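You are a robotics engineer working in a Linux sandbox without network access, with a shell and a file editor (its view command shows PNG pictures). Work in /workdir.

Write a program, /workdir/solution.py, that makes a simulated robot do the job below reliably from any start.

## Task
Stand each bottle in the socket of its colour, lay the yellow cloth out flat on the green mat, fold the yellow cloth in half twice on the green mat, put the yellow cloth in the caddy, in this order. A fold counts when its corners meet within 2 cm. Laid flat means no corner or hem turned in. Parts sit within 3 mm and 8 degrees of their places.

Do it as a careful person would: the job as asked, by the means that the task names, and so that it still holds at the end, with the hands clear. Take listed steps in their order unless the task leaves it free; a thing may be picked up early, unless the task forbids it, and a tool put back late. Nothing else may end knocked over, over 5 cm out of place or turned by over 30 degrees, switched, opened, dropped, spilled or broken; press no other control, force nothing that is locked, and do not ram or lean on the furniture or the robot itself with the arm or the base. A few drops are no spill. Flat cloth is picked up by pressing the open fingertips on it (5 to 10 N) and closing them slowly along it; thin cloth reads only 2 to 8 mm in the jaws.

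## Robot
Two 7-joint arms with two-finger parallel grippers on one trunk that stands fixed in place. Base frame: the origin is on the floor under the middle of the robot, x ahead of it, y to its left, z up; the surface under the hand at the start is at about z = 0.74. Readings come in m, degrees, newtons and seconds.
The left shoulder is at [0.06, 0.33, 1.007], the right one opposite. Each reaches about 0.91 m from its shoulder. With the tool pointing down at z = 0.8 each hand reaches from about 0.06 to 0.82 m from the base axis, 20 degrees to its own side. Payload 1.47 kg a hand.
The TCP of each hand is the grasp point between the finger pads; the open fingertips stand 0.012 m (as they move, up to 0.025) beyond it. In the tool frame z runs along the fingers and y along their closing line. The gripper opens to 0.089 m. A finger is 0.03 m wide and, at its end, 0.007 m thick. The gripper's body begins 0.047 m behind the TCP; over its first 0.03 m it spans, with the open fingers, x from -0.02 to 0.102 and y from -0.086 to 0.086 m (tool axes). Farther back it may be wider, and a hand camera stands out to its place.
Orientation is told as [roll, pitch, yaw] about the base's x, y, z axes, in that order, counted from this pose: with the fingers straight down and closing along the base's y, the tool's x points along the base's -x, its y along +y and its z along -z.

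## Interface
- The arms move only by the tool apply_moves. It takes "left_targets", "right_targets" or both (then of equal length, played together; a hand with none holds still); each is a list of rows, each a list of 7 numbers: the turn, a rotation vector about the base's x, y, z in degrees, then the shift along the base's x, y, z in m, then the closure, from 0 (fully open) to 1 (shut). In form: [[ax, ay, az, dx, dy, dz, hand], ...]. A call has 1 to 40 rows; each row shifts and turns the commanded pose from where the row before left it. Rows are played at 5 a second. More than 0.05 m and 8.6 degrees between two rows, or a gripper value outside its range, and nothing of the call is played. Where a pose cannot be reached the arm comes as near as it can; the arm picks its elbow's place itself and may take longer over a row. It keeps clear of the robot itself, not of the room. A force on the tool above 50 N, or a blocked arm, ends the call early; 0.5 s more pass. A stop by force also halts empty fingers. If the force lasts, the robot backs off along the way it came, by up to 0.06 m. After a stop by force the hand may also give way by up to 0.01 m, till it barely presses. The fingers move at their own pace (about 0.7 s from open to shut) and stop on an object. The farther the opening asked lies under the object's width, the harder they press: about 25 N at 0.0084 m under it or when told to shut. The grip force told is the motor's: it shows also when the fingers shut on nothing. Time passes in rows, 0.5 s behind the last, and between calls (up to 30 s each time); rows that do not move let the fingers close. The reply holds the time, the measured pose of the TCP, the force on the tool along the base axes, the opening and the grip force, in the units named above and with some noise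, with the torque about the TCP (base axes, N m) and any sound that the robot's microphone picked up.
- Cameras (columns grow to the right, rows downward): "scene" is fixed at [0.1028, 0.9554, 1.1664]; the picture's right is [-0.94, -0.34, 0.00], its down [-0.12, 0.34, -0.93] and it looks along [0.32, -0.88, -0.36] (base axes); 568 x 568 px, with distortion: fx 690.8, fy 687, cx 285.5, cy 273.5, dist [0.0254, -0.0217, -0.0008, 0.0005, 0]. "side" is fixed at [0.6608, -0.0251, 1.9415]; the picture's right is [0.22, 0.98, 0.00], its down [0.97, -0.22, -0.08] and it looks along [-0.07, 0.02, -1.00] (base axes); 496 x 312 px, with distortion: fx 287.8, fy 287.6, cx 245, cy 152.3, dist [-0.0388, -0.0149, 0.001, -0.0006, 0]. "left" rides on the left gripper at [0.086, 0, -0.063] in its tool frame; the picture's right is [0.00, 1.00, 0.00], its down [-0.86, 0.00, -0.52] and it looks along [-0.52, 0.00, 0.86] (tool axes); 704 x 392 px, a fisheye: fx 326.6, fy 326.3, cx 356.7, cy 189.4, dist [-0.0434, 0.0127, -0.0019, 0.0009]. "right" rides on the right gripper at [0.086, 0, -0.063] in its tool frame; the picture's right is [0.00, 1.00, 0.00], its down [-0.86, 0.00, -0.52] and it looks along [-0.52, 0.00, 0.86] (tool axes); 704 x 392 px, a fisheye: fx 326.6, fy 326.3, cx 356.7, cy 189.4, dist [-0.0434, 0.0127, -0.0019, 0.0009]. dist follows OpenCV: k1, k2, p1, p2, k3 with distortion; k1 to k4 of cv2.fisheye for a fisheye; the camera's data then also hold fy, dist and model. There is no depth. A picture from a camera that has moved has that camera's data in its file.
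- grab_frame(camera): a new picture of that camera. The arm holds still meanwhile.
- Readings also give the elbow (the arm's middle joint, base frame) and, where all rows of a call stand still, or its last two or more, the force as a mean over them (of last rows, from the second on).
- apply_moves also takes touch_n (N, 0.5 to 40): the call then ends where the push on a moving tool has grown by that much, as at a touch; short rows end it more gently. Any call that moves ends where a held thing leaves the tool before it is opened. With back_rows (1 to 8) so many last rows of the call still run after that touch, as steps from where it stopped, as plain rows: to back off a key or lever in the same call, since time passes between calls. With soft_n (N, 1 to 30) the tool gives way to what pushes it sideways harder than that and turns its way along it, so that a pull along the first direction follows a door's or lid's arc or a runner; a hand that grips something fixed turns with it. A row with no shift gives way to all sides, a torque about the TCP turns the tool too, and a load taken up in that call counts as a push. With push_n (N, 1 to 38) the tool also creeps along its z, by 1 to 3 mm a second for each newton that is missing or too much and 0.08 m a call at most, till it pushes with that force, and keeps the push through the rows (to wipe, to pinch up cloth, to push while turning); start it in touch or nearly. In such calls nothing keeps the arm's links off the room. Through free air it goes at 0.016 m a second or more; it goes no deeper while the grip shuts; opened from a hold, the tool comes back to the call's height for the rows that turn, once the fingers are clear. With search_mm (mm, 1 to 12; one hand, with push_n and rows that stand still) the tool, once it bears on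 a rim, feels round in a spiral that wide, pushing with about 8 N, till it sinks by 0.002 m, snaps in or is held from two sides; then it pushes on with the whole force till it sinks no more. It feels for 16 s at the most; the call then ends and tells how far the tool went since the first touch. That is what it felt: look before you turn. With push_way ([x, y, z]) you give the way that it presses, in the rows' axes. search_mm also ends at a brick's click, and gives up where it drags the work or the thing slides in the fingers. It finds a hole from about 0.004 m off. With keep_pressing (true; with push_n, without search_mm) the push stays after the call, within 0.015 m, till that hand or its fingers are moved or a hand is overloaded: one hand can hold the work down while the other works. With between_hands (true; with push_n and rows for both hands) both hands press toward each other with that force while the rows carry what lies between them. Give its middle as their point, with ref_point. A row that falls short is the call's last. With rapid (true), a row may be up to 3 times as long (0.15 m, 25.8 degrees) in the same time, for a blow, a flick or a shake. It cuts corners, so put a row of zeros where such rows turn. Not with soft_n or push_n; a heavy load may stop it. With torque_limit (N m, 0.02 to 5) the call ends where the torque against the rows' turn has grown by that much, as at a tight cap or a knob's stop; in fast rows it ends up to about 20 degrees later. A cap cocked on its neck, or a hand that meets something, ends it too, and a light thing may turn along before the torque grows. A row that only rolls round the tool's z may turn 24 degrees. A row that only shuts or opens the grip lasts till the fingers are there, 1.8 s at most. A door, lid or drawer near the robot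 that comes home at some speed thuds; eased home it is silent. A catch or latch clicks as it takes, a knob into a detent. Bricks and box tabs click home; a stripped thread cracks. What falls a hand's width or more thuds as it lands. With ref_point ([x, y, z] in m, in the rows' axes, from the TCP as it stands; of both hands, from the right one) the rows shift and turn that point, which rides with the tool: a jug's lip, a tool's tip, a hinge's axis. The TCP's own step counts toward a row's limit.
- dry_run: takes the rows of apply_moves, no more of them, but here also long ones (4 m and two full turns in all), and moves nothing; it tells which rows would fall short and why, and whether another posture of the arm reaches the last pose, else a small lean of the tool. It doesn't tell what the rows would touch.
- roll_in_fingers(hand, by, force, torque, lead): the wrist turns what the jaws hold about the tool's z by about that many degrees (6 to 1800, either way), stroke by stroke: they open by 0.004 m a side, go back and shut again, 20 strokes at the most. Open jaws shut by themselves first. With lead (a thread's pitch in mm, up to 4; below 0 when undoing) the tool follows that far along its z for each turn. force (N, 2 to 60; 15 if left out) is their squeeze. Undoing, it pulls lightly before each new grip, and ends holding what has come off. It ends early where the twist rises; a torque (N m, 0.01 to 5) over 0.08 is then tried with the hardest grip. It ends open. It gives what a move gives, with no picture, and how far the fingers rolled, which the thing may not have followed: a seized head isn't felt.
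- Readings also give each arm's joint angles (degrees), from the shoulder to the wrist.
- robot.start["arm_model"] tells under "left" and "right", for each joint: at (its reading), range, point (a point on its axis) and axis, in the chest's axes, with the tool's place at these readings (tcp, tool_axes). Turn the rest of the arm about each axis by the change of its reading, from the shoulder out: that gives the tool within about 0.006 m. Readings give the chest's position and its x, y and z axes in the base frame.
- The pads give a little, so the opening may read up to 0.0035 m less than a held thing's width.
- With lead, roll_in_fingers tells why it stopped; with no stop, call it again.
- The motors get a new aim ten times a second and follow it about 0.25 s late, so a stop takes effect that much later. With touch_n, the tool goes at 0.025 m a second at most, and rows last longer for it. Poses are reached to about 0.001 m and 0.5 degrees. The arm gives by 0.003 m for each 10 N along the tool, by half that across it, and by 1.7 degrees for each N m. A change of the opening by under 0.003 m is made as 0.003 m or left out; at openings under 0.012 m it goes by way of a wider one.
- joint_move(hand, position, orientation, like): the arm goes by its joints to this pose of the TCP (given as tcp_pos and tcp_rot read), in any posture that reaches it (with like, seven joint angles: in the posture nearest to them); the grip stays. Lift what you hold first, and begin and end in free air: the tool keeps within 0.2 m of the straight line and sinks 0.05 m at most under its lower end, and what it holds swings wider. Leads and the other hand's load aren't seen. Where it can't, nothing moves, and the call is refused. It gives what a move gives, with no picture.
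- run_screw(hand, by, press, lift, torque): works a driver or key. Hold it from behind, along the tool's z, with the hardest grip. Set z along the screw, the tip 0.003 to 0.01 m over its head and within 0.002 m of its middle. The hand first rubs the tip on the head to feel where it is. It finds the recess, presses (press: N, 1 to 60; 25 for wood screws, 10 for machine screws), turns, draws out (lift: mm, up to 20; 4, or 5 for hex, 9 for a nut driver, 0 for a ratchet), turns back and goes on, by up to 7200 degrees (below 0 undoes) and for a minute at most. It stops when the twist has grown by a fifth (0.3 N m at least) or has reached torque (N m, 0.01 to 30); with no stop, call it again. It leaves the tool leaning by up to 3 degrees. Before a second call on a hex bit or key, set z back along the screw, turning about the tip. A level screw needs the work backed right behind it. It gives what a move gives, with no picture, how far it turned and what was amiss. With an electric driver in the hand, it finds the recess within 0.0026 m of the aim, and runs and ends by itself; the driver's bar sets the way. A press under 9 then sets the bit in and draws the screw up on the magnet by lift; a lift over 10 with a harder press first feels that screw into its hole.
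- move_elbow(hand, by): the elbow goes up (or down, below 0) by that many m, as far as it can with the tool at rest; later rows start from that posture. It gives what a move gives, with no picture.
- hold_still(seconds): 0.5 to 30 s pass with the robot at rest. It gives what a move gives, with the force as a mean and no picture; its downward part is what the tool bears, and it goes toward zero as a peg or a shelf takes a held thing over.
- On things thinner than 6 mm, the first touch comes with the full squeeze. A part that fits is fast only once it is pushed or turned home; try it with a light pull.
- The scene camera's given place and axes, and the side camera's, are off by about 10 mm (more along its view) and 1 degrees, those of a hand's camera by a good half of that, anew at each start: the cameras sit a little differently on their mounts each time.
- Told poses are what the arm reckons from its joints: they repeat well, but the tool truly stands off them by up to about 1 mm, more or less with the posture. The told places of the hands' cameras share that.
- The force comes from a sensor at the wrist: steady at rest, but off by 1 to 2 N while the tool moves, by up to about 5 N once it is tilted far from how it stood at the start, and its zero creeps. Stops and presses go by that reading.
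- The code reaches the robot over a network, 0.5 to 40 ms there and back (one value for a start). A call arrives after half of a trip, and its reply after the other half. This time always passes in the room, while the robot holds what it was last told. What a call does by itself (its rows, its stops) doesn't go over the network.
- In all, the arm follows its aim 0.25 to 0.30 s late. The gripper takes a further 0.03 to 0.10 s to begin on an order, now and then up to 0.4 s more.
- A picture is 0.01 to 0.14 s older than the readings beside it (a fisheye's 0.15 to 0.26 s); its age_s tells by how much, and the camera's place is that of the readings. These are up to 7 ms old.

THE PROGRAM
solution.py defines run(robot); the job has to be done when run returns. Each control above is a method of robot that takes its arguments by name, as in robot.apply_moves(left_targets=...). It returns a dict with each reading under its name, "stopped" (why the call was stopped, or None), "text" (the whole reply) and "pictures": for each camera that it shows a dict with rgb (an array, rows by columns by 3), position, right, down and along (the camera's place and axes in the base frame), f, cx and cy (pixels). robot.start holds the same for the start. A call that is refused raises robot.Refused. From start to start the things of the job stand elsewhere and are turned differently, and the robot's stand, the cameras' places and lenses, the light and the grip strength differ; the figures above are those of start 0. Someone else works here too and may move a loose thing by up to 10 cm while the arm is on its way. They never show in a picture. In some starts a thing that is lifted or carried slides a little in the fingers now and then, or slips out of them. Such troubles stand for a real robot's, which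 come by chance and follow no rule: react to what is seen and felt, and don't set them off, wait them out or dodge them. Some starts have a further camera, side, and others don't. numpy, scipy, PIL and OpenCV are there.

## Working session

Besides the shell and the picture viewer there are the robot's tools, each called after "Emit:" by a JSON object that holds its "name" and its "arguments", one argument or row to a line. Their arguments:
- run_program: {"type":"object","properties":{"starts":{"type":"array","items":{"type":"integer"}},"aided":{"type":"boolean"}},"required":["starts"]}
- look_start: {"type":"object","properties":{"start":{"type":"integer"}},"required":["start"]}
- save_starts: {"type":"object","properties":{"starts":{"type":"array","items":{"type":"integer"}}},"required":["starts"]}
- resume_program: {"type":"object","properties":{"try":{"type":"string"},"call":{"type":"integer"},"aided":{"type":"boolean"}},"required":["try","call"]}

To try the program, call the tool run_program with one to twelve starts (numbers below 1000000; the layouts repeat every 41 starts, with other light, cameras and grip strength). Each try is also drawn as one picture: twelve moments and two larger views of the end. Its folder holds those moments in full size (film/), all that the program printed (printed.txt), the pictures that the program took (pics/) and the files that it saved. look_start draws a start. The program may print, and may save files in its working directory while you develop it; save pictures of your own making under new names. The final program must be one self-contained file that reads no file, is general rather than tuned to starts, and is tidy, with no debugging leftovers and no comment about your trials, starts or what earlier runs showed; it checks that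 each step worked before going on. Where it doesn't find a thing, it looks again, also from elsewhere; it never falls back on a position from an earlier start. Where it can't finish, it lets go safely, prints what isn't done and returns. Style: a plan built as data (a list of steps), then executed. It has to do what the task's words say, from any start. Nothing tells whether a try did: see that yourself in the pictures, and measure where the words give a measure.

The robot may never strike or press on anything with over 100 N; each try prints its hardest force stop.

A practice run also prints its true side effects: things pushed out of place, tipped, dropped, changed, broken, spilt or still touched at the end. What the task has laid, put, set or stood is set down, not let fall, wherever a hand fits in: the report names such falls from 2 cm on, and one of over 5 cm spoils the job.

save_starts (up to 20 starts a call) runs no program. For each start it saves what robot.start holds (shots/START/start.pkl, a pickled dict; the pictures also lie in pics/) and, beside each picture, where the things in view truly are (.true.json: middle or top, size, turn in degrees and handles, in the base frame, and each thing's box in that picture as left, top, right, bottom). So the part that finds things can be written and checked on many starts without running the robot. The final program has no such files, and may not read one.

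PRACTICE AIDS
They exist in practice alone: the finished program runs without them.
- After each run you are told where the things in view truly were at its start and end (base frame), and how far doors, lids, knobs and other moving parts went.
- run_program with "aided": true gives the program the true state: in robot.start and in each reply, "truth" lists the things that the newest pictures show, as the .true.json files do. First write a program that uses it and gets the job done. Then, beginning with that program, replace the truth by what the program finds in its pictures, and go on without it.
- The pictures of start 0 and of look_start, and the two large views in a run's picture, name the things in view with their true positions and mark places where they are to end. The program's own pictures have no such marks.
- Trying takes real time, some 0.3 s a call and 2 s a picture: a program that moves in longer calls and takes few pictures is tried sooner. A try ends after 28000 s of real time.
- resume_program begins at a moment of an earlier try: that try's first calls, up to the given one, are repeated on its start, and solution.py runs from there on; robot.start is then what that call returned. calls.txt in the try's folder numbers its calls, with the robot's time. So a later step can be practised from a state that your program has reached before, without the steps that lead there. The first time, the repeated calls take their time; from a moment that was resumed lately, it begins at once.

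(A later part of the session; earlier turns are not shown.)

```bash
cd /workdir; cat dev/src/20_caddy.py dev/src/40_bottles.py dev/src/45_room.py
```

```text
# ---------------------------------------------------------------- seeing the caddy and the bottles

FLOOR = 0.004                               # the caddy's floor, above the table
RIM = 0.031                                 # the top of the sockets and of the tray's wall
TRAY = vec(0.105, 0.116)                    # half the tray's inside; the caddy's axes start at its middle
CADDY_BOX = (vec(-0.109, -0.192), vec(0.181, 0.120))


@dataclass(frozen=True)
class Bottle:
    name: str
    hue: float
    radius: float
    height: float                           # of its cap's top
    nozzle: float
    socket: tuple                           # in the caddy's axes

    @property
    def shoulder(self):
        return self.height - 0.0225

    @property
    def top(self):
        return self.height + self.nozzle

    @property
    def profile(self):
        """Circles (height, radius) that make up its shape."""
        return np.array([*((z, self.radius) for z in np.linspace(0.001, self.shoulder, 16)),
                         (self.shoulder + 0.0055, 0.87 * self.radius),
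                         *((self.height - z, 0.011) for z in (0.0115, 0.008, 0.004, 0.0))])


BOTTLES = (
    Bottle("red", 4, 0.021, 0.097, 0.017, (-0.0497, -0.154)),
    Bottle("purple", 276, 0.018, 0.101, 0.0, (0.0503, -0.154)),
    Bottle("white", None, 0.0155, 0.093, 0.017, (0.1453, -0.1534)),
    Bottle("blue", 219, 0.0225, 0.118, 0.0, (0.145, 0.0846)),
    Bottle("orange", 24, 0.020, 0.108, 0.0, (0.1452, -0.0694)),
    Bottle("green", 132, 0.0155, 0.093, 0.017, (0.1452, 0.0086)),
)
SOCKET_PLAY, SOCKET_WALL = 0.0017, 0.0033


def in_caddy(caddy, local):
    """Base-frame places of points given in the axes of the caddy (x, y, yaw)."""
    return caddy[:2] + turned(local, caddy[2])


def circles(base, axis, profile, count=40):
    """Points on circles round an axis, and their outward directions."""
    first = unit(np.cross(axis, vec(0.3, 1, 0.01)))
    around = heading(np.arange(count) * 360.0 / count) @ np.array([first, np.cross(axis, first)])
    points = base + profile[:, :1, None] * axis + profile[:, 1:, None] * around
    return points.reshape(-1, 3), np.tile(around, (len(profile), 1))


def depth_in_discs(view, points, base, axis, profile):
    """How far inside each circle the line of sight to each point passes."""
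    rays = points - view.place
    reach = ((base - view.place) @ axis + profile[:, 0]) / (rays @ axis)[:, None]
    crossings = view.place + reach[..., None] * rays[:, None]
    return profile[:, 1] - norm(crossings - base - profile[:, :1] * axis)


def outline(view, base, profile, axis=UP):
    """Points on the outline of a turned shape as the view sees it, and their outward directions."""
    points, outward = circles(base, axis, profile)
    free = depth_in_discs(view, points, base, axis, profile).max(axis=1) < 0.0001
    return points[free], outward[free]


def socket_outline(view, base, bottle):
    """The outline of a socket and of the floor seen through it."""
    inner = bottle.radius + SOCKET_PLAY
    points, outward = outline(view, base, np.array([(z, inner + SOCKET_WALL) for z in np.linspace(0, RIM - FLOOR, 6)]))
    bore = np.array([(0, inner), (RIM - FLOOR, inner)])
    edge, away = circles(base, UP, bore)
    open_ = depth_in_discs(view, edge, base, UP, bore).min(axis=1) > -0.0001
    return np.vstack([points, edge[open_]]), np.vstack([outward, -away[open_]])


def measure_edges(view, hue, points, outward, reach):
    """Finds where the colour ends near each point. Gives which were found, their pixels and normals."""
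    pixels = view.project(points)
    tangent = np.cross(outward, UP)
    normals = unit(across(view.project(points + 0.001 * tangent) - pixels))
    normals *= np.sign(((view.project(points + 0.001 * outward) - pixels) * normals).sum(axis=1))[:, None]
    steps = np.arange(-reach - 2, reach + 2.1, 0.5)
    line = pixels[:, None] + steps[:, None] * normals[:, None]
    rgb = sample(view.rgb, line)
    if hue is None:
        strength = rgb.min(axis=2)
    else:
        tint = cv2.cvtColor(np.float32([[[hue, 1, 1]]]), cv2.COLOR_HSV2RGB)[0, 0]
        strength = rgb @ unit(tint - tint.mean())
    drop = strength[:, :-4] - strength[:, 4:]
    own = sample(view.colour(hue), line)
    best = np.argmax(drop * np.exp(-0.5 * (steps[2:-2] / reach) ** 2), axis=1).clip(2, drop.shape[1] - 3)
    rows = np.arange(len(best))
    before, middle, after = (drop[rows, best + k] for k in (-1, 0, 1))
    bend = np.maximum(2 * middle - before - after, 1e-6)
    offset = steps[best + 2] + 0.5 * np.clip(0.5 * (after - before) / bend, -1, 1)
    found = (middle > 10) & (own[rows, best - 1] > 0.4) & (own[rows, best + 6] < 0.5) & view.inside(pixels)
    return found, pixels + offset[:, None] * normals, normals


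def spot_caddy(views):
    """The rough pose of the caddy, by its six rings, and how well they match."""
    grid = Grid((0.15, -0.5), (1.0, 0.6), 0.003)
    pixels = [v.project(at(grid.xy, RIM)) for v in views]
    maps = []
    for bottle in BOTTLES:
        r = bottle.radius + SOCKET_PLAY
        scores = []
        for view, px in zip(views, pixels):
            own = sample(view.colour(bottle.hue), px)
            scores.append(grid.ring_mean(own, r - 0.002, r + 0.004) - 0.5 * grid.ring_mean(own, 0, 0.5 * r)
                          - grid.ring_mean(own, r + 0.012, r + 0.020))
        maps.append(ndimage.gaussian_filter(ndimage.maximum_filter(np.max(scores, axis=0).clip(0), 5), 1.5))
    best = (0.0, None)
    for yaw in range(0, 360, 3):
        total = sum(np.roll(m, np.round(-turned(b.socket, yaw) / grid.cell).astype(int), (0, 1))
                    for m, b in zip(maps, BOTTLES))
        xy, score = grid.peak(total)
        if score > best[0]:
            best = (score, vec(*xy, yaw))
    return best[1], best[0]


def fit_caddy(views, caddy, mounts=(), reaches=(9, 4, 2.5)):
    """Refines the caddy's pose, and these camera mounts with it. Gives the pose and the count of edges that agree."""
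    def unpack(x):
        for k, mount in enumerate(mounts):
            mount[:] = x[4 + 6 * k:10 + 6 * k]
        return x[:3]

    def misfit(x):
        pose = unpack(x)
        parts = [((view.project(at(in_caddy(pose, local[:, :2]), local[:, 2:])) - pixels) * normals).sum(axis=1) + x[3]
                 for view, local, pixels, normals in edges]
        return np.concatenate([*parts, (x - start)[:4] / vec(0.02, 0.02, 5, 1), x[4:] / spread])

    spread = np.tile([0.009] * 3 + [0.005] * 3, len(mounts))
    x = start = np.concatenate([caddy, [0.0], *mounts])
    for reach in reaches:
        edges = []
        for view in views:
            rows = []
            for bottle in BOTTLES:
                points, outward = socket_outline(view, at(in_caddy(x[:3], bottle.socket), FLOOR), bottle)
                found, pixels, normals = measure_edges(view, bottle.hue, points, outward, reach)
                local = np.column_stack([turned(points[:, :2] - x[:2], -x[2]), points[:, 2] - TABLE])
                rows.append(np.hstack([local, pixels, normals])[found])
            edges.append((view, *np.split(np.vstack(rows), [3, 5], axis=1)))
        fit = least_squares(misfit, x, loss="cauchy", f_scale=reach / 4, x_scale="jac")
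        x = fit.x
        unpack(x)
    return x[:3], int((abs(fit.fun[:-len(x)]) < 1).sum())


def fit_place(views, hue, shape, xy, reaches=(9, 4, 2.5)):
    """Refines the place of a thing whose outline shape(view, xy) gives. Also gives the share that agrees."""
    def misfit(x):
        parts = [((view.project(points + vec(*x[:2], 0)) - pixels) * normals).sum(axis=1) + x[2]
                 for view, points, pixels, normals in edges]
        return np.concatenate([*parts, x / vec(0.01, 0.01, 0.1)])

    for reach in reaches:
        edges, expected = [], 0
        for view in views:
            points, outward = shape(view, xy)
            found, pixels, normals = measure_edges(view, hue, points, outward, reach)
            edges.append((view, points[found], pixels[found], normals[found]))
            expected += view.inside(pixels).sum()
        fit = least_squares(misfit, np.zeros(3), loss="cauchy", f_scale=reach / 4, x_scale="jac")
        xy = xy + fit.x[:2]
    return xy, (abs(fit.fun[:-3]) < 1.5).sum() / max(expected, 12)


def fit_bottle(views, bottle, xy):
    """The place of a standing bottle, by the part of it above the label."""
    def shape(view, xy):
        points, outward = outline(view, at(xy, FLOOR), bottle.profile)
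        upper = points[:, 2] > TABLE + FLOOR + bottle.shoulder - (0.035 if bottle.hue is None else 0.008)
        return points[upper], outward[upper]

    return fit_place(views, bottle.hue, shape, xy)


def miss_at_socket(view, bottle, foot, socket):
    """From the foot of the held bottle to the middle of its socket, or None if either doesn't show."""
    def foot_shape(view, xy):
        points, outward = circles(vec(*xy, foot[2]), UP, bottle.profile[:1], 90)
        near = outward[:, :2] @ unit(view.place[:2] - xy) > 0.55
        return points[near], outward[near]

    def socket_shape(view, xy):
        points, outward = socket_outline(view, at(xy, FLOOR), bottle)
        free = depth_in_discs(view, points, vec(*held, foot[2]), UP, bottle.profile).max(axis=1) < -0.002
        return points[free], outward[free]

    held, held_share = fit_place([view], bottle.hue, foot_shape, foot[:2], (12, 5, 2.5))
    ring, ring_share = fit_place([view], bottle.hue, socket_shape, socket, (7, 4, 2.5))
    return ring - held if min(held_share, ring_share) > 0.4 else None


def find_bottles(views, near, within):
    """The places of the standing bottles that these views show within that distance of a point."""
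    grid = Grid(np.asarray(near) - within, np.asarray(near) + within, 0.003)
    taken = [np.zeros(v.hue.shape, np.uint8) for v in views]
    places = {}
    for bottle in sorted(BOTTLES, key=lambda b: b.hue is None):
        score, r = 0, bottle.radius
        for view, mask in zip(views, taken):
            own = view.colour(bottle.hue) * (mask == 0 if bottle.hue is None else 1)
            shoulder = sample(own, view.project(at(grid.xy, FLOOR + bottle.shoulder + 0.004)))
            cap = sample(own, view.project(at(grid.xy, FLOOR + bottle.height)))
            score = score + (grid.ring_mean(shoulder, 0, 0.85 * r) * grid.ring_mean(cap, 0, 0.009)
                             - grid.ring_mean(shoulder, r + 0.004, r + 0.011)).clip(0)
        tries = []
        for _ in range(3):
            xy, value = grid.peak(score)
            if value > 0.15:
                tries.append(fit_bottle(views, bottle, xy))
            score = score * (norm(grid.xy - xy) > 0.015)
        xy, share = max(tries, key=lambda t: t[1], default=(None, 0))
        if share > 0.35:
            places[bottle] = xy
            for view, mask in zip(views, taken):
                shape = view.project(circles(at(xy, FLOOR), UP, bottle.profile + (0, 0.002))[0])
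                cv2.fillConvexPoly(mask, cv2.convexHull(np.int32(shape)), 1)
    return {b: places[b] for b in BOTTLES if b in places}


# ---------------------------------------------------------------- the bottles

LOW_CARRY, HIGH_CARRY = 0.040, 0.135


def bottle_points(places, without=None):
    """Points all over these bottles."""
    shapes = [circles(at(xy, FLOOR), UP, np.vstack([b.profile[1::2], (b.top, 0.002)]), 12)[0]
              for b, xy in places.items() if b != without]
    return np.vstack([np.zeros((0, 3)), *shapes])


def hold_on(bottle, xy, yaw, lean):
    """The pose of the open hand round a standing bottle, leaning about its closing line."""
    pose = Pose(vec(0, 0, 0), yaw, lean * heading(yaw), 2 * bottle.radius + 0.016)
    return replace(pose, tip=at(xy, max(FLOOR + bottle.top - 0.040, 0.072)) + TIP * pose.axes[:, 2])


def plan_carry(job, bottle, lift):
    """The hand, its pose at the bottle and its pose at the socket that leave the most room, or None."""
    source, target = job.bottles[bottle], in_caddy(job.caddy, bottle.socket)
    others = bottle_points(job.bottles, bottle)
    if lift < HIGH_CARRY and any(to_segment(xy, source, target) < b.radius + bottle.radius + 0.008
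                                 for b, xy in job.bottles.items() if b != bottle):
        return None
    options = []
    for hand in HANDS:
        astray = max(abs(y - np.clip(y, *OWN_SIDE[hand])) for y in (source[1], target[1]))
        for lean in (0, -12, 12, -24, 24):
            ends = []
            for xy in (source, target):
                poses = [hold_on(bottle, xy, yaw * SIDE[hand], lean) for yaw in range(0, 360, 15)]
                poses = [p for p in poses if yaw_fits(hand, p, 50) and slack(hand, p.shifted(lift * UP)) > 0.004]
                ends.append([(min(clearance(p, others), 0.012), p) for p in poses])
            options += [(min(a, b) + 0.1 * (a + b) - 2e-5 * abs(p.yaw - q.yaw) - 2e-4 * abs(lean) - 0.2 * astray
                         - 1e-5 * abs(p.yaw - easy_yaw(hand, p.tip)), hand, p, q)
                        for a, p in ends[0] for b, q in ends[1] if min(a, b) > 0.002]
    for _, hand, grasp, seat in sorted(options, key=lambda o: -o[0])[:40]:
        if all(clearance(p.shifted(lift * UP, gap=2 * bottle.radius), others) > 0.004 for p in between(grasp, seat, 10)):
            return hand, grasp, seat, lift
    return None


def seated(job, bottle):
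    return bottle in job.bottles and norm(job.bottles[bottle] - in_caddy(job.caddy, bottle.socket)) < 0.005


def stand_bottle(job, bottle, hand, grasp, seat, lift):
    arms = job.arms
    job.rest(OTHER[hand])
    job.rise(hand, height=HOVER)
    arms.travel({hand: above(hand, grasp)}, rest=2)
    view = arms.look(hand)
    xy, share = fit_bottle([view], bottle, job.bottles[bottle])
    print("hover", bottle.name, hand, xy, xy - job.bottles[bottle], share)
    if share < 0.35 or norm(xy - job.bottles[bottle]) > 0.006:
        raise Trouble(f"the {bottle.name} bottle is not where it was")
    grasp = grasp.shifted(np.append(xy - job.bottles[bottle], 0))
    arms.tuck(hand, [grasp, grasp.shifted(lift * UP), seat.shifted(lift * UP), seat, above(hand, seat)])
    arms.go({hand: [above(hand, grasp, HOVER - 0.015), grasp.shifted(0.04 * UP), grasp]}, step=0.01, touch_n=5)
    if arms.touched:
        raise Trouble(f"the hand met something at the {bottle.name} bottle")
    arms.set_gap([hand], 0.0)
    if abs(arms.gap(hand) - 2 * bottle.radius + 0.001) > 0.004:
        raise Trouble(f"the fingers missed the {bottle.name} bottle")
    arms.look(hand)
    arms.go({hand: [p.shifted(lift * UP, gap=0.0) for p in (grasp, seat)]}, step=0.02, rest=2)
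    arms.look(hand)
    arms.go({hand: seat.shifted(-0.004 * UP, gap=0.0)}, step=0.004, touch_n=4)
    print("depth", arms.pose(hand).tip - seat.tip)
    arms.set_gap([hand], seat.gap)
    arms.go({hand: [seat.shifted(0.04 * UP), above(hand, seat)]}, step=0.03, rest=2)
    job.bottles[bottle], share = fit_bottle([arms.look(hand)], bottle, in_caddy(job.caddy, bottle.socket))
    print("placed", job.bottles[bottle] - in_caddy(job.caddy, bottle.socket), share)


def stand_bottles(job):
    for _ in range(6):
        waiting = [b for b in job.bottles if not seated(job, b)]
        plans = ((b, plan_carry(job, b, lift)) for lift in (LOW_CARRY, HIGH_CARRY) for b in waiting)
        bottle, plan = next(((b, p) for b, p in plans if p), (None, None))
        if plan is None:
            break
        print("plan", bottle.name, plan)
        stand_bottle(job, bottle, *plan)


# ---------------------------------------------------------------- making room

FREE_WALLS = (vec(-0.107, 0.0), vec(0.0, 0.118))        # the middles of the tray's walls that no socket stands at
CADDY_WEIGHT = vec(0.06, -0.05)                         # its centre of mass with the bottles in their sockets


def caddy_corners(caddy):
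    (x0, y0), (x1, y1) = CADDY_BOX
    return in_caddy(caddy, np.array([(x0, y0), (x1, y0), (x1, y1), (x0, y1)]))


def wall_grips(job, way):
    """Hands and poses astride a wall of the tray, in line with the caddy's weight, the best first."""
    local = turned(way, -job.caddy[2])
    wall = max(FREE_WALLS, key=lambda w: abs(unit(w) @ local))
    normal = unit(wall)
    in_line = CADDY_WEIGHT + local * ((wall - CADDY_WEIGHT) @ normal) / (local @ normal)
    bottles, options = bottle_points(job.bottles), []
    for along in np.linspace(-0.07, 0.07, 15):
        spot = wall + along * across(normal)
        tip = at(in_caddy(job.caddy, spot), RIM - 0.015)
        for hand in HANDS:
            for yaw in bearing(across(normal)) + job.caddy[2] + np.arange(-720, 720, 180):
                pose = Pose(tip, yaw, gap=0.022)
                ends = (pose, pose.shifted(at(way, -TABLE)))
                if yaw_fits(hand, pose, 40) and all(slack(hand, p) > 0 for p in ends) and clearance(pose, bottles) > 0.006:
                    astray = max(abs(p.tip[1] - np.clip(p.tip[1], *OWN_SIDE[hand])) for p in ends)
                    options.append((norm(spot - in_line) + astray + 1e-4 * abs(yaw - easy_yaw(hand, tip)), hand, pose))
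    return [option[1:] for option in sorted(options, key=lambda o: o[0])]


def slide_caddy(job, way):
    arms = job.arms
    hand, pose = wall_grips(job, way)[0]
    print("wall", hand, pose)
    job.rest(OTHER[hand])
    job.rise(hand, height=HOVER)
    end = pose.shifted(np.append(way, 0))
    arms.tuck(hand, [above(hand, pose), pose, end])
    arms.go({hand: [above(hand, pose), pose.shifted(0.03 * UP)]})
    arms.go({hand: pose}, step=0.005, touch_n=4)
    if arms.touched:
        raise Trouble("the hand met something at the caddy's wall")
    arms.set_gap([hand], 0.0)
    arms.go({hand: replace(pose.toward(end, 0.5), gap=0.0)}, step=0.006)
    arms.go({hand: replace(end, gap=0.0)}, step=0.006, rest=1)
    arms.set_gap([hand], pose.gap)
    arms.go({hand: [end.shifted(0.04 * UP), above(hand, end)]})
    job.caddy = job.caddy + np.append(way, 0)
    job.bottles = {b: xy + way for b, xy in job.bottles.items()}
```

```bash
cd /workdir; cat dev/src/50_spread.py dev/src/60_fold.py; cat dev/dbg.py dev/u6.py dev/u2.py dev/off.py dev/b7.py
```

```text
# ---------------------------------------------------------------- handling the cloth

PRESS = {"push_n": 7.5, "push_way": [0, 0, -1]}
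CORNER_GAP, CORNER_DEPTH = 0.045, 0.016
HANG = 0.35                                 # fingertips that high hold the cloth clear of the table


def obstacles(job):
    """Points on the bottles and along the caddy's rim."""
    corners = caddy_corners(job.caddy)
    rim = np.vstack([np.linspace(a, b, 25) for a, b in zip(corners, np.roll(corners, -1, axis=0))])
    return np.vstack([bottle_points(job.bottles), at(rim, RIM), at(rim, RIM / 2)])


def lane(job):
    """The y of the middle of the strip of the mat that the cloth is worked on."""
    left, right = job.mat[1][1], caddy_corners(job.caddy)[:, 1].max()
    return max(left - 0.03 - CLOTH / 2, right + 0.06 + CLOTH / 2)


def pinch_pose(hand, xy, yaw, gap, points):
    """The pose of the open fingertips on the table round xy that leans least, or None."""
    for lean in sorted(range(-36, 37, 4), key=abs):
        pose = Pose(at(xy + heading(yaw) * np.clip(lean / 15, -1, 1) * 0.008, 0.015 * abs(np.sin(np.radians(lean)))),
                    yaw, lean * heading(yaw), gap)
        if slack(hand, pose) > 0.002 and yaw_fits(hand, pose) and clearance(pose, points) > 0.004:
            return pose
    return None


def pinch(job, poses):
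    """Presses the open fingertips on the cloth and closes them slowly along it."""
    arms = job.arms
    arms.travel({h: [above(h, p), p.shifted(0.05 * UP), p.shifted(0.014 * UP)] for h, p in poses.items()})
    arms.go({h: p.shifted(0.003 * UP) for h, p in poses.items()}, step=0.004, touch_n=3)
    arms.play({h: [[0] * 6 + [p.gap]] * 3 for h, p in poses.items()}, **PRESS)
    gap = max(p.gap for p in poses.values())
    arms.play({h: [[0] * 6 + [g] for g in (*np.arange(gap - 0.004, 0.011, -0.004), 0.0)] for h in poses}, **PRESS)


def holds(job, hand):
    return job.arms.gap(hand) > 0.0005


# ---------------------------------------------------------------- spreading the cloth

@dataclass
class Grasp:
    """Both hands' poses at two corners of the cloth, and their yaws once it hangs between them."""
    poses: dict
    yaws: dict
    corners: tuple
    worth: float


def corner_poses(hand, corner, turn, points):
    """Ways to pinch a corner that is then to be turned by about so much: (cost, pose, yaw at the end)."""
    for end in (90.0 * SIDE[hand], 270.0 * SIDE[hand]):
        for skew in (0, -15, 15, -30, 30):
            centre = corner.place + CORNER_DEPTH * corner.inward
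            pose = pinch_pose(hand, centre, end - turn + skew, CORNER_GAP, points)
            if pose:
                yield abs(skew) / 60 + (norm(pose.lean) / 36) ** 2 + 0.3 * (abs(end) > 180), pose, end


def plan_grasp(job, cloth):
    """The most promising two corners that the hands can pinch, or None."""
    points, corners = obstacles(job), [c for c in cloth.corners() if c.promise > -1]
    options = []
    for first, second in permutations(corners, 2):
        worth = first.promise + second.promise + cloth.hem_promise(first, second)
        options += [(worth, first, second, 1), (worth - 1.0, second, first, -1)]
    best = None
    for worth, right, left, face in sorted(options, key=lambda o: -o[0]):
        swing = wrap(90 - bearing(left.place - right.place))
        if abs(swing) > 115 or (best and worth < best.worth):
            continue
        ways = []
        for hand, corner in zip(HANDS, (left, right)):
            turn = swing + wrap(90 + 90 * face - bearing(corner.inward) - swing, -45 * face * SIDE[hand])
            ways.append(list(corner_poses(hand, corner, turn, points)))
        for (a, p, p_end), (b, q, q_end) in sorted(((x, y) for x in ways[0] for y in ways[1]), key=lambda w: w[0][0] + w[1][0]):
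            if min(clearance(p, gripper_points(q)), clearance(q, gripper_points(p))) > 0.02:
                value = worth - a - b - (swing / 115) ** 2
                if not best or value > best.worth:
                    best = Grasp({"left": p, "right": q}, {"left": p_end, "right": q_end}, (left, right), value)
                break
    return best


def between_hands(yaws, x, y, span, height, turn, roll, lean):
    """Poses for the hands that hold a hem across the table: turned outward, leaning inward and back."""
    return {h: reachable(h, Pose(at((x, y + SIDE[h] * span / 2), height), yaws[h] + SIDE[h] * turn,
                                 vec(-lean, -SIDE[h] * roll), 0.0)) for h in HANDS}


def carry(job, stations, **options):
    """Takes the hands that hold the cloth through these stations."""
    hands = list(stations[0])
    job.arms.go({h: [s[h] for s in stations] for h in hands}, **options)
    if not all(holds(job, h) for h in hands):
        raise Trouble("the cloth slipped from the fingers")


def spread_once(job, grasp):
    """Lifts the cloth by two corners, draws it taut, and pulls it onto the table over the front edge."""
    arms, near, y = job.arms, job.mat[0][0], lane(job)
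    pinch(job, grasp.poses)
    carry(job, [{h: reachable(h, p.shifted(0.08 * UP, gap=0.0)) for h, p in grasp.poses.items()}], step=0.03)
    span = max(norm(grasp.poses["left"].tip - grasp.poses["right"].tip) - 0.01, 0.19)
    hang = between_hands(grasp.yaws, 0.40, y, span, HANG, 0, 28, 0)
    carry(job, [hang])
    arms.go({h: p.shifted(vec(0, SIDE[h] * (0.44 - span) / 2, 0)) for h, p in hang.items()}, step=0.003, touch_n=2)
    span = norm(arms.pose("left").tip - arms.pose("right").tip) - 0.008
    print("# span", round(span, 3), arms.gap("left"), arms.gap("right"), arms.reply["left_force"], arms.reply["right_force"])
    spy(arms)
    y += max(span - CLOTH, 0) / 3
    depth = CLOTH if span < CLOTH + 0.02 else 0.8 * CLOTH
    stations = [(near - 0.05, HANG - 0.03, 0, 28, 0), (near - 0.05, depth - 0.10, 0, 28, 0), (near + 0.07, 0.11, 20, 20, 5),
                (near + depth - 0.10, 0.05, 40, 15, 15), (near + depth - 0.01, 0.017, 45, 15, 15)]
    carry(job, [between_hands(grasp.yaws, x, y, span, *rest) for x, *rest in stations], step=0.03)
    arms.set_gap(HANDS, 0.018, rest=1)
    away = {h: vec(0.025, 0.025 * SIDE[h], 0) for h in HANDS}
    arms.go({h: [reachable(h, arms.pose(h).shifted(away[h] + rise * UP)) for rise in (0.0, 0.08)] for h in HANDS}, step=0.03)


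def wipe(job, spot, outward):
    """Strokes the shut fingertips outward just over the cloth, to lay down what stands up at that spot."""
    hand, points = "left", obstacles(job)
    yaws = bearing(outward) + 90 + np.arange(-360, 721, 180)
    poses = [Pose(at(spot, 0.0035), yaw, gap=0.0) for yaw in yaws]
    pose = max((p for p in poses if yaw_fits(hand, p)),
               key=lambda p: min(clearance(p, points), 0.03) - 1e-5 * abs(p.yaw - job.arms.pose(hand).yaw))
    start, end = (reachable(hand, pose.shifted(np.append(d * outward, 0))) for d in (-0.06, 0.012))
    job.arms.set_gap([hand], 0.0)
    job.arms.travel({hand: [above(hand, start, 0.07), start.shifted(0.012 * UP)]})
    job.arms.go({hand: [start, end]}, step=0.006)
    job.arms.go({hand: above(hand, end, 0.07)})


# ---------------------------------------------------------------- folding the cloth

def midline(cloth):
    """The middles of the right and the left side of the cloth's box."""
    box = cloth.box()
    middles = (box + np.roll(box, 1, axis=0)) / 2
    right = np.argmin(middles[:, 1])
    return middles[right], middles[right - 2]


def let_go(job, hands, gap, back):
    """Opens with the lower finger staying where it is, and draws the fingers out from the fold."""
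    arms, ways = job.arms, {}
    for hand in hands:
        pose = arms.pose(hand)
        rising = pose.axes[:, 1] * np.sign(pose.axes[2, 1])
        ways[hand] = pose.shifted(rising * gap / 2, gap=gap)
    arms.play({h: [[0, 0, 0, *(p.tip - arms.pose(h).tip) / 2, gap]] * 2 for h, p in ways.items()})
    arms.go({h: [reachable(h, p.shifted(back + rise * UP)) for rise in (0.005, 0.08)] for h, p in ways.items()}, step=0.03)


DRAG = ((-0.05, 0.16, 0), (-0.05, 0.06, 0), (0.01, 0.04, 20), (0.07, 0.025, 35), (0.185, 0.016, 40))


def fold_first(job, cloth):
    """Lifts the cloth by both ends of its midline and pulls the two halves onto the table together."""
    arms, near, points = job.arms, job.mat[0][0], obstacles(job)
    right, left = midline(cloth)
    way = unit(left - right)
    poses = {"left": pinch_pose("left", left - 0.025 * way, bearing(way), 0.05, points),
             "right": pinch_pose("right", right + 0.025 * way, bearing(way) - 180, 0.05, points)}
    if None in poses.values():
        raise Trouble("the hands can't reach the cloth's midline")
    pinch(job, poses)
    print("# fold1 gaps", arms.gap("left"), arms.gap("right"))
    span = norm(arms.pose("left").tip[:2] - arms.pose("right").tip[:2]) - 0.002
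    yaws = {h: 90.0 * SIDE[h] for h in HANDS}
    carry(job, [between_hands(yaws, *cloth.middle, span, 0.16, 0, 0, 0)], step=0.025)
    carry(job, [between_hands(yaws, near + x, lane(job), span, height, 0, 0, lean) for x, height, lean in DRAG], step=0.025)
    let_go(job, HANDS, 0.024, vec(0.035, 0, 0))


def fold_second(job, cloth):
    """Lifts the strip by its middle, turns it and pulls its halves onto the table together."""
    arms, near, hand = job.arms, job.mat[0][0], "left"
    right, left = midline(cloth)
    job.rest("right")
    pose = pinch_pose(hand, (left + right) / 2, bearing(left - right) + 90, 0.055, obstacles(job))
    pinch(job, {hand: pose})
    print("# fold2 gap", arms.gap(hand))
    carry(job, [{hand: pose.shifted(0.17 * UP, gap=0.0)}], step=0.02)
    carry(job, [{hand: Pose(at((near + x, lane(job)), height), 90.0, vec(-lean, 0), 0.0)} for x, height, lean in DRAG], step=0.02)
    let_go(job, [hand], 0.03, vec(0.035, 0, 0))


# ---------------------------------------------------------------- into the caddy

def scoop(job, cloth):
    """Slides the lower finger under the last fold and shuts the upper one on it."""
    arms, hand, box = job.arms, "left", cloth.box()
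    middles = (box + np.roll(box, 1, axis=0)) / 2
    k = np.argmax(middles[:, 0])
    out = unit(across(box[k - 1] - box[k]))
    hold = Pose(vec(0, 0, 0), bearing(out) + 90, -40 * out)
    rising = hold.axes[:, 1] * np.sign(hold.axes[2, 1])

    def lower_finger(beyond, height, gap):
        return replace(hold, tip=at(middles[k] + beyond * out, height) + rising * gap / 2, gap=gap)

    job.rest("right")
    arms.travel({hand: [above(hand, lower_finger(0.025, 0, 0.035)), lower_finger(0.025, 0.03, 0.035), lower_finger(0.018, 0.007, 0.035)]})
    arms.go({hand: lower_finger(-0.018, 0.005, 0.035)}, step=0.008)
    arms.go({hand: replace(lower_finger(-0.024, 0.009, 0.004), gap=0.0)}, step=0.004)
    print("# scoop gap", arms.gap(hand))
    lifted = [replace(hold, tip=at(middles[k] - back * out, height), lean=-lean * out, gap=0.0)
              for back, height, lean in ((0.05, 0.06, 25), (0.10, 0.19, 0))]
    carry(job, [{hand: p} for p in lifted], step=0.02)


def plan_entry(job, hand):
    """The way of the hand that sweeps the hanging cloth into the tray over a free wall."""
    points, options = bottle_points(job.bottles), []
    for wall in FREE_WALLS:
        edge, way = in_caddy(job.caddy, wall), -turned(unit(wall), job.caddy[2])
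        depth = norm(wall) + 0.058
        for yaw in bearing(way) + 90 + np.arange(-720, 721, 180):
            for lean in (20, 10, 0, -10, -20):
                stations = ((-0.025, 0.155, 0), (0.02, 0.125, 10), (0.09, 0.065, 20), (depth - 0.025, 0.035, (20 + lean) / 2), (depth, 0.024, lean))
                poses = [reachable(hand, Pose(at(edge + d * way, height), yaw, -tilt * way, 0.0)) for d, height, tilt in stations]
                room = min(clearance(replace(p, gap=0.02), points) for p in poses)
                if room > 0.006 and all(yaw_fits(hand, p) for p in poses):
                    cost = (0.01 * norm(poses[-1].lean + 20 * way) + 0.001 * abs(yaw - 90) - 10 * min(room, 0.015)
                            - 10 * norm(wall) - min(p.tip[1] for p in poses))
                    options.append((cost, poses, way))
    return min(options, key=lambda o: o[0])[1:]


def stow(job, cloth):
    arms, hand = job.arms, "left"
    poses, way = plan_entry(job, hand)
    print("# entry", way, poses[-1])
    scoop(job, cloth)
    spy(arms)
    over = [above(hand, p, 0.30) for p in (arms.pose(hand), poses[0])]
    carry(job, [{hand: p} for p in (*over, poses[0])], step=0.03)
    spy(arms)
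    carry(job, [{hand: p} for p in poses[1:]], step=0.015)
    spy(arms)
    arms.set_gap([hand], 0.02, rest=1)
    arms.go({hand: [replace(above(hand, poses[-1], h), gap=0.02) for h in (0.06, 0.2)]}, step=0.015)


# ---- development logging (not part of the final program)
import time as _time, pickle as _pickle
_play, _look = Arms.play, Arms.look
_T0 = _time.time()
def _log_play(self, rows, **options):
    t = _time.time()
    try:
        _play(self, rows, **options)
    finally:
        L = self.reply
        x = [l[:100] for l in L['text'].split('\n') if not any(l.startswith(k) for k in ('time_s', 'left_', 'right_', 'chest', 'stops so', 'hardest press', 'left joints allow', 'right joints allow')) and 'as was asked' not in l]
        if VERBOSE or x:
            print('   . n%d t%.1f r%.0f' % (len(next(iter(rows.values()))), L['time_s'], _time.time() - t),
                  *['%s%s y%.0f l%s F%s g%.1f b%s' % (h[0], self.pose(h).tip.round(4).tolist(), self.pose(h).yaw, self.pose(h).lean.round().tolist(), L[h + '_force'], L[h + '_finger_gap'] * 1000, self.chain[h].solve(self.angles(h))[3][1][1:].round(2)) for h in rows],
                  'TOUCH' if self.touched else '', *x)
def _log_look(self, hand):
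    r = self.robot.grab_frame(camera=hand)
    self.truth = r.get('truth')
    self.count = getattr(self, 'count', 0) + 1
    v = View(r['pictures'][hand], self.mount[hand]); v.truth = self.truth; v.number = self.count
    if SAVE:
        _pickle.dump(dict(picture=r['pictures'][hand], hand=hand, mount=self.mount[hand].copy(), truth=self.truth, t=self.reply['time_s'],
                          state={k: x for k, x in self.reply.items() if k not in ('pictures', 'truth')}), open('v%03d.pkl' % self.count, 'wb'))
    return v
_tuck = Arms.tuck
def _log_tuck(self, hand, way):
    q = self.angles(hand); t = _time.time(); t0 = self.reply['time_s']
    _tuck(self, hand, way)
    if VERBOSE and self.reply['time_s'] != t0:
        print('   . tuck', hand, q.round().tolist(), self.angles(hand).round().tolist(), self.chain[hand].solve(self.angles(hand))[3].round(2).tolist(), 't%.1f r%.0f' % (self.reply['time_s'], _time.time() - t), self.reply['stopped'] or '')
Arms.tuck = _log_tuck
Arms.play, Arms.look = _log_play, _log_look
VERBOSE, SAVE = True, True
def true_thing(truth, name):
    if isinstance(truth, dict): truth = truth.get('things', truth)
    return next((t for t in truth or [] if t['name'] == name), None)
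def spy(arms, cam='scene'):
    r = arms.robot.grab_frame(camera=cam)
    c = true_thing(r.get('truth'), 'yellow cloth')
    if c: print('   CLOTH', c['own_corners'], c['lies_open'], c['top_z'])
    return c

import sys as _sys
class _Quiet:
    """sends everything to log.txt; only lines that start with # are printed"""
    def __init__(self): self.f = open('log.txt', 'w'); self.out = _sys.stdout; self.line = ''
    def write(self, s):
        self.f.write(s); self.f.flush(); self.line += s
        while '\n' in self.line:
            l, self.line = self.line.split('\n', 1)
            if l.startswith('#'): self.out.write(l + '\n'); self.out.flush()
    def flush(self): pass
_sys.stdout = _Quiet()
np.set_printoptions(suppress=True, precision=4, linewidth=200)
def revive(robot, run):
    """a Job with the mounts and caddy of an earlier run"""
    import glob, re
    job = Job(robot)
    for f in sorted(glob.glob('/workdir/runs/%s/v*.pkl' % run))[8:]:
        d = _pickle.load(open(f, 'rb')); job.arms.mount[d['hand']][:] = d['mount']
    return job
def which(robot, runs):
    """the earlier run that this resumed one continues"""
    import os
    s = os.getcwd().split('start')[-1]
    return next(r for r in runs if r.endswith('start' + s))
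def report(job,tag):
    c=job.look_at_cloth(); t=true_thing(job.arms.truth,'yellow cloth'); k=np.array(t['own_corners'])
    d=np.sort([norm(k[i]-k[j]) for i in range(4) for j in range(i)])
    print('# look',job.arms.count,tag,'area %.2f'%(c.area/CLOTH**2),t['lies_open'],'z',((k[:,2]-0.74)*1000).round(),'d',(d*1000).round(),'box',(c.sides()*1000).round(),'flaws',[round(m*1000) for _,m in c.flaws()[:3]],'t',round(job.arms.reply['time_s']))
    return c,t
def cloth_part(job,stop=None):
    c,t=report(job,'start')
    for n in range(4):
        if c.area>0.95*CLOTH**2: break
        g=plan_grasp(job,c)
        if not g: print('# no grasp'); return
        print('# grasp',[(int(np.argmin(norm(np.array(t['own_corners'])[:,:2]-k.place))),round(float(np.min(norm(np.array(t['own_corners'])[:,:2]-k.place))),3)) for k in g.corners],[(round(p.yaw),round(norm(p.lean))) for p in g.poses.values()],g.yaws['left'],'%.1f'%g.worth)
        try: spread_once(job,g)
        except Trouble as e:
            print('# trouble',e); job.arms.set_gap(HANDS,0.03)
        c,t=report(job,'spread')
    else: return
    for n in range(3):
        bad=[s for s,m in c.flaws() if m>0.006]
        if not bad: break
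        job.rest('right')
        for s in bad[:4]: wipe(job,s,unit(s-c.middle))
        c,t=report(job,'wiped')
    fold_first(job,c); c,t=report(job,'fold1')
    fold_second(job,c); c,t=report(job,'fold2')
    return c
def run(robot):
    job=Job(robot); survey(job)
    if job.mat[1][1]-caddy_corners(job.caddy)[:,1].max()<0.4: print('# tight'); return
    cloth_part(job)
    print('# real %.0f'%(_time.time()-_T0))
def run(robot):
    job=Job(robot); survey(job); stand_bottles(job); print('# real',_time.time()-_T0)
import sys,json,glob,pickle,time; sys.path.insert(0,'/workdir/dev')
from sol import *
from mont import mont
NAMES={'bike wash bottle':'blue','wet lube bottle':'green','chain cleaner bottle':'orange','dry lube bottle':'white','frame polish bottle':'purple','tyre sealant bottle':'red'}
def loadv(png,mount=None):
    p=json.load(open(png[:-4]+'.json')); p['rgb']=cv2.imread(png)[...,::-1].copy(); return View(p,np.zeros(6) if mount is None else mount)
def draw(view,pts,im=None,col=(0,255,255),s=2):
    if im is None: im=cv2.resize(view.rgb[...,::-1],None,fx=s,fy=s,interpolation=cv2.INTER_CUBIC)
    for p in view.project(pts): cv2.circle(im,tuple(int(round(v)) for v in (p+0.5)*s-0.5),1,col,-1)
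    return im
np.set_printoptions(suppress=True,precision=4,linewidth=200)
def loadrun(r,fresh=False):
    M={h:np.zeros(6) for h in HANDS}; vs=[]
    for f in sorted(glob.glob('/workdir/runs/%s/v*.pkl'%r)):
        d=pickle.load(open(f,'rb')); v=View(d['picture'],M[d['hand']] if fresh else d['mount']); v.truth=d['truth']; v.hand=d['hand']; v.state=d['state']; v.t=d['t']; v.name=f[-7:-4]; vs.append(v)
    return vs,M
def tt(truth,name):
    if isinstance(truth,dict): truth=truth.get('things',truth)
    return next((t for t in truth or [] if t['name']==name),None)
def mat_of(views):
    m=np.array(next(tt(v.truth,'green mat') for v in views if tt(v.truth,'green mat'))['top'][:2]); return m-(0.267,0.372),m+(0.25,0.373)
def cloth_pic(views,c=None,truth=None,half=0.2,cell=0.0016,mid=None,box=False,marks=()):
    c=c or Cloth(views,mat_of(views))
    mid=c.middle if mid is None else np.array(mid)
    g=Grid(mid-half,mid+half,cell)
    im=np.zeros(g.shape+(3,),np.uint8)
    for v in views[::-1]:
        px=v.project(at(g.xy,0.002)); ok=v.clear(px) if v is not views[-1] else v.inside(px)
        im[ok]=sample(v.rgb,px).astype(np.uint8)[ok][...,::-1]
    P=lambda p:tuple(int(round(x)) for x in g.index(p)[::-1])
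    cv2.polylines(im,[np.array([P(p) for p in c.outline])],True,(255,255,255))
    if box: cv2.polylines(im,[np.array([P(p) for p in c.box()])],True,(255,0,255))
    else:
        for k in c.corners():
            cv2.line(im,P(k.place),P(k.place+0.025*k.inward),(0,0,0),1); cv2.putText(im,'%.1f'%k.promise,P(k.place-0.02*k.inward+vec(0.005,-0.015)),0,0.4,(255,255,255))
    if truth:
        for n,p in enumerate(truth['own_corners']):
            cv2.circle(im,P(np.array(p)),2,(255,0,0) if p[2]<0.745 else (0,0,255),-1); cv2.putText(im,str(n),P(np.array(p)),0,0.35,(255,0,0))
    for p in marks: cv2.drawMarker(im,P(p),(0,0,255),1,8)
    return im
from off import *
ims=[]
for a in sys.argv[2:]:
  rr,_,which=a.partition(':')
  for r in sorted(glob.glob('/workdir/runs/%s'%rr)):
    vs,M=loadrun(r.split('/')[-1])
    for l in open(r+'/log.txt'):
        if l.startswith('# look'):
            n=int(l.split()[2]); vv=vs[n-2:n]
            if which and str(n) not in which.split(',') and l.split()[3] not in which.split(','): continue
            c=Cloth(vv,mat_of(vs)); im=cloth_pic(vv,c,truth=tt(vv[0].truth,'yellow cloth'),box=c.area>0.09 or 'fold' in l,half=0.21,cell=0.0014)
            cv2.putText(im,r.split('start')[1]+':%d '%n+l.split()[3],(30,16),0,0.5,(0,255,255)); ims.append(im)
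mont(ims,'m1.png',int(sys.argv[1]))
```

```bash
cd /workdir; ls runs | tail -20; ls runs/037_start1 | head -50; cat runs/037_start1/printed.txt | head -40; cat dev/last.sh; cat dev/mont.py; nproc; free -g
```

```text
033_start8
034_start0
035_start1
035_start19
035_start2
035_start3
035_start34
035_start9
036_start1
036_start19
036_start2
036_start3
036_start34
036_start9
037_start1
037_start19
037_start2
037_start3
037_start34
037_start9
calls.txt
film
film.png
log.txt
pics
printed.txt
solution.py
v001.pkl
v002.pkl
v003.pkl
v004.pkl
v005.pkl
v006.pkl
v007.pkl
v008.pkl
v009.pkl
v010.pkl
v011.pkl
v012.pkl
v013.pkl
v014.pkl
v015.pkl
v016.pkl
v017.pkl
v018.pkl
v019.pkl
v020.pkl
v021.pkl
v022.pkl
v023.pkl
v024.pkl
# look 12 start area 0.29 0.3 z [1. 1. 1. 1.] d [ 85. 146. 161. 174. 228. 282.] box [ 33. 143. 302. 338.] flaws [52, 46, 25] t 45
# grasp [(2, 0.003), (3, 0.003)] [(259, 0), (-124, 36)] 90.0 4.8
# span 0.253 0.002 0.0024 [0.1, -1.3, -0.4] [-0.4, 1.9, 0.4]
# look 16 spread area 1.01 0.98 z [3. 1. 1. 1.] d [287. 308. 310. 311. 424. 436.] box [310. 310. 311. 316.] flaws [13, 10, 4] t 92
# look 18 wiped area 1.02 0.98 z [3. 1. 1. 3.] d [301. 308. 311. 315. 430. 443.] box [310. 311. 311. 315.] flaws [7, 4, 4] t 119
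# look 20 wiped area 1.02 0.99 z [3. 1. 1. 2.] d [305. 308. 311. 317. 434. 443.] box [309. 312. 314. 314.] flaws [6, 4, 4] t 137
# fold1 gaps 0.0024 0.0044
# look 22 fold1 area 0.53 0.52 z [10.  6.  5.  1.] d [  4.  11. 306. 310. 312. 316.] box [158. 159. 313. 320.] flaws [6, 4, 3] t 166
# fold2 gap 0.004
# look 24 fold2 area 0.27 0.25 z [13.  2.  1.  7.] d [ 7. 15. 15. 15. 16. 19.] box [152. 158. 161. 166.] flaws [7, 6, 5] t 201
# real 400
#!/bin/bash
# montage of a run's own pictures: last.sh [run] [cols] [first] [count]
R=${1:-$(ls -d /workdir/runs/* | tail -1)}; [ "$R" = "-" ] && R=$(ls -d /workdir/runs/* | tail -1); cols=${2:-3}
cd /workdir; python3 - <<P
import sys,glob,cv2,numpy as np; sys.path.insert(0,'dev')
from mont import mont
fs=[f for f in sorted(glob.glob('$R/pics/*.png')) if not f.split('/')[-1].startswith('000')]
a=${3:-0}; fs=fs[a:]; fs=fs[:${4:-100}]
ims=[]
for f in fs:
    i=cv2.imread(f)
    if 'scene' in f and 'start1' in f.split('/')[-3][-6:]: i=i[225:455,20:430]
    s=min(480/i.shape[1],270/i.shape[0]); i=cv2.resize(i,None,fx=s,fy=s,interpolation=cv2.INTER_AREA); o=np.zeros((270,480,3),np.uint8); o[:i.shape[0],:i.shape[1]]=i[:270,:480]; ims.append(o)
mont(ims,'dev/m1.png',$cols,labels=[f.split('/')[-1][:-4] for f in fs])
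P
import sys,cv2,numpy as np
def mont(files,out,cols,w=None,labels=None):
    ims=[cv2.imread(f) if isinstance(f,str) else f for f in files]
    if w is None: w=ims[0].shape[1]
    h=int(ims[0].shape[0]*w/ims[0].shape[1])
    ims=[cv2.resize(i,(w,h),interpolation=cv2.INTER_AREA) for i in ims]
    for k,i in enumerate(ims):
        cv2.putText(i,str(labels[k]) if labels else str(k),(4,16),0,0.55,(255,0,255),2)
    while len(ims)%cols: ims.append(np.zeros_like(ims[0]))
    cv2.imwrite(out,np.vstack([np.hstack(ims[r:r+cols]) for r in range(0,len(ims),cols)]))
if __name__=='__main__':
    mont(sys.argv[4:],sys.argv[1],int(sys.argv[2]),int(sys.argv[3]),[f.split('/')[-1][:-4] for f in sys.argv[4:]])
2
               total        used        free      shared  buff/cache   available
Mem:               3           0           3           0           0           3
Swap:              0           0           0
```

View /workdir/start0/pics/000_scene.png

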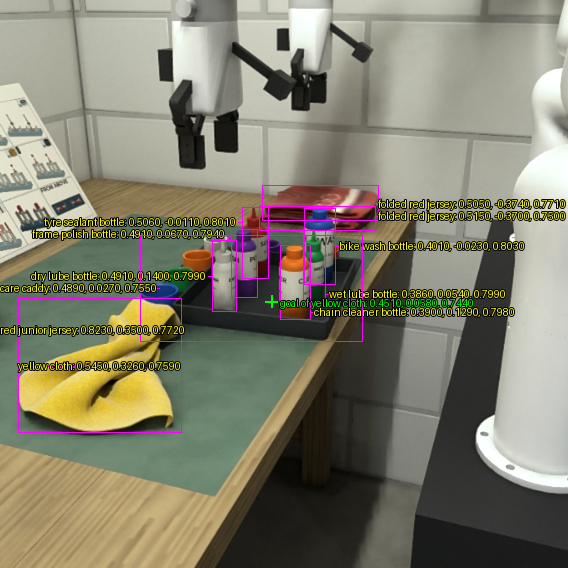

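View /workdir/runs/037_start1/film.png

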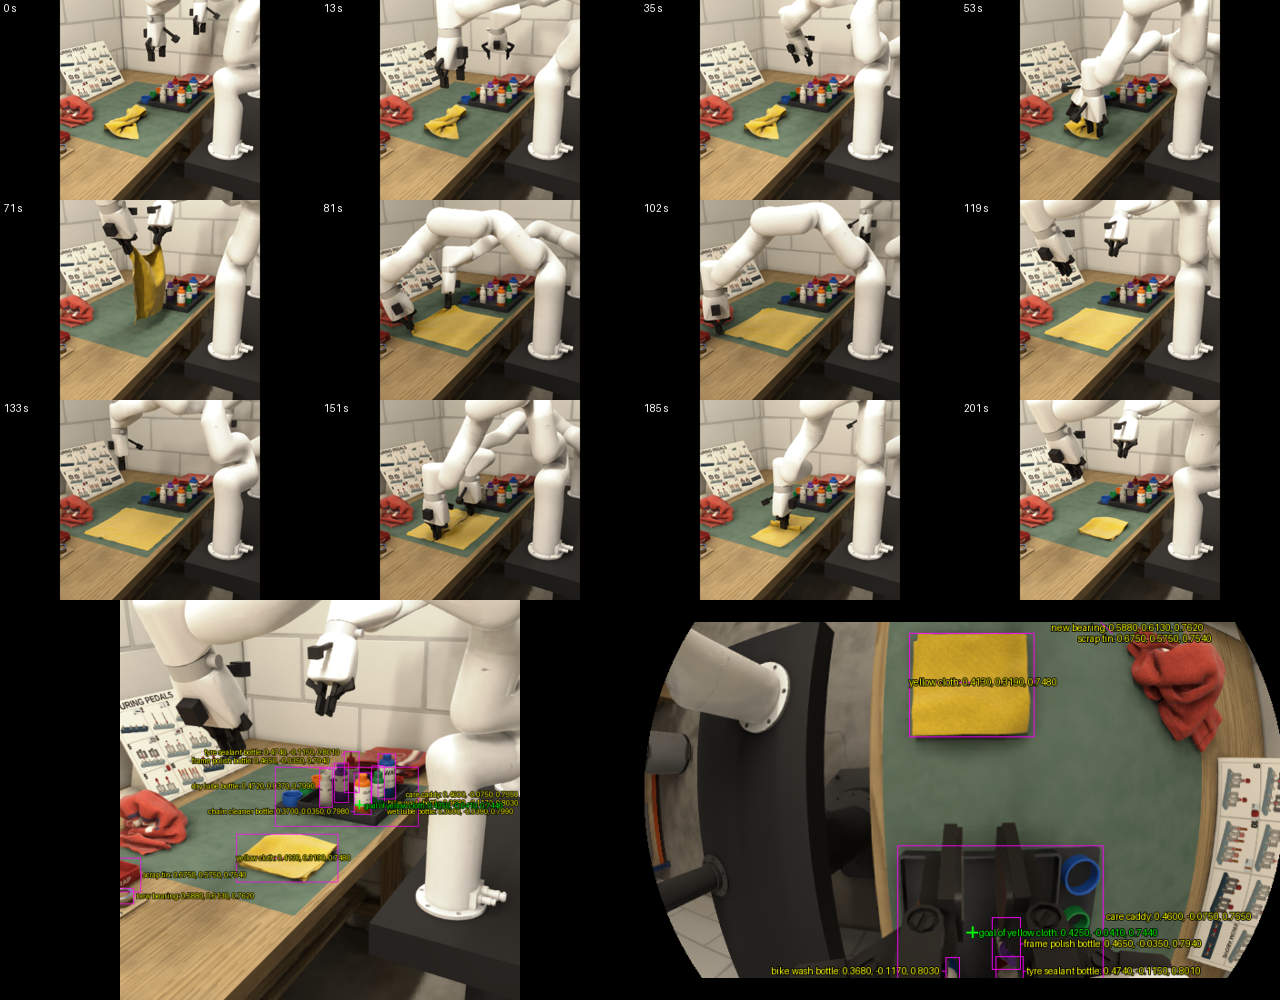

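```bash
cd /workdir/dev; python3 b7.py 5 037_start1 037_start9 037_start34 2>&1 | tail -3; grep -h '^#' ../runs/037_start34/log.txt ../runs/037_start9/log.txt
```

```text
# look 10 start area 0.25 0.25 z [1. 1. 5. 8.] d [ 43. 121. 126. 178. 216. 281.] box [129. 131. 157. 297.] flaws [43, 42, 25] t 41
# grasp [(2, 0.004), (3, 0.001)] [(248, 0), (-147, 32)] 90.0 3.2
# span 0.256 0.0019 0.0024 [-0.1, -1.5, -0.3] [0.4, 0.6, 0.2]
# look 16 spread area 1.00 0.96 z [1. 1. 1. 1.] d [279. 294. 308. 314. 409. 435.] box [300. 312. 312. 319.] flaws [18, 18, 5] t 84
# look 20 wiped area 1.03 0.99 z [1. 1. 1. 1.] d [296. 304. 309. 313. 423. 442.] box [311. 312. 314. 318.] flaws [16, 11, 4] t 113
# look 24 wiped area 0.95 0.91 z [1. 1. 1. 1.] d [268. 279. 286. 290. 393. 402.] box [281. 297. 306. 328.] flaws [31, 12, 5] t 141
# look 28 wiped area 0.89 0.86 z [1. 1. 1. 1.] d [222. 278. 299. 306. 359. 417.] box [255. 290. 326. 334.] flaws [35, 26, 20] t 169
# look 10 start area 0.18 0.19 z [ 8.  1.  5. 29.] d [ 58. 117. 127. 148. 161. 264.] box [159. 177. 194. 413.] flaws [143, 35, 32] t 42
# grasp [(3, 0.06), (0, 0.004)] [(263, 0), (-169, 4)] 270.0 1.6
# span 0.233 0.0023 0.0032 [-1.3, -0.9, 1.5] [-0.2, 1.2, -0.7]
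# look 12 spread area 0.87 0.84 z [ 1.  8.  1. 17.] d [233. 293. 294. 315. 380. 418.] box [277. 278. 284. 323.] flaws [30, 23, 9] t 88
# grasp [(2, 0.002), (1, 0.002)] [(53, 0), (-49, 0)] 90.0 6.2
# span 0.281 0.0023 0.0023 [-1.3, -1.7, 1.3] [-0.1, 2.2, -0.8]
# look 16 spread area 1.02 0.98 z [ 8.  5. 18.  3.] d [300. 302. 308. 310. 430. 433.] box [311. 312. 314. 316.] flaws [10, 7, 5] t 121
# look 18 wiped area 1.03 0.99 z [ 8.  2. 13.  3.] d [305. 308. 309. 312. 434. 437.] box [312. 312. 314. 316.] flaws [5, 5, 5] t 146
# fold1 gaps 0.0023 0.0023
# look 20 fold1 area 0.52 0.5 z [7. 3. 1. 5.] d [  6.   8. 303. 308. 309. 314.] box [158. 158. 314. 316.] flaws [6, 5, 3] t 170
# fold2 gap 0.0041
# look 22 fold2 area 0.27 0.27 z [13. 13.  3.  1.] d [ 2.  9. 10. 12. 13. 15.] box [156. 162. 163. 164.] flaws [9, 5, 5] t 203
# real 465
```

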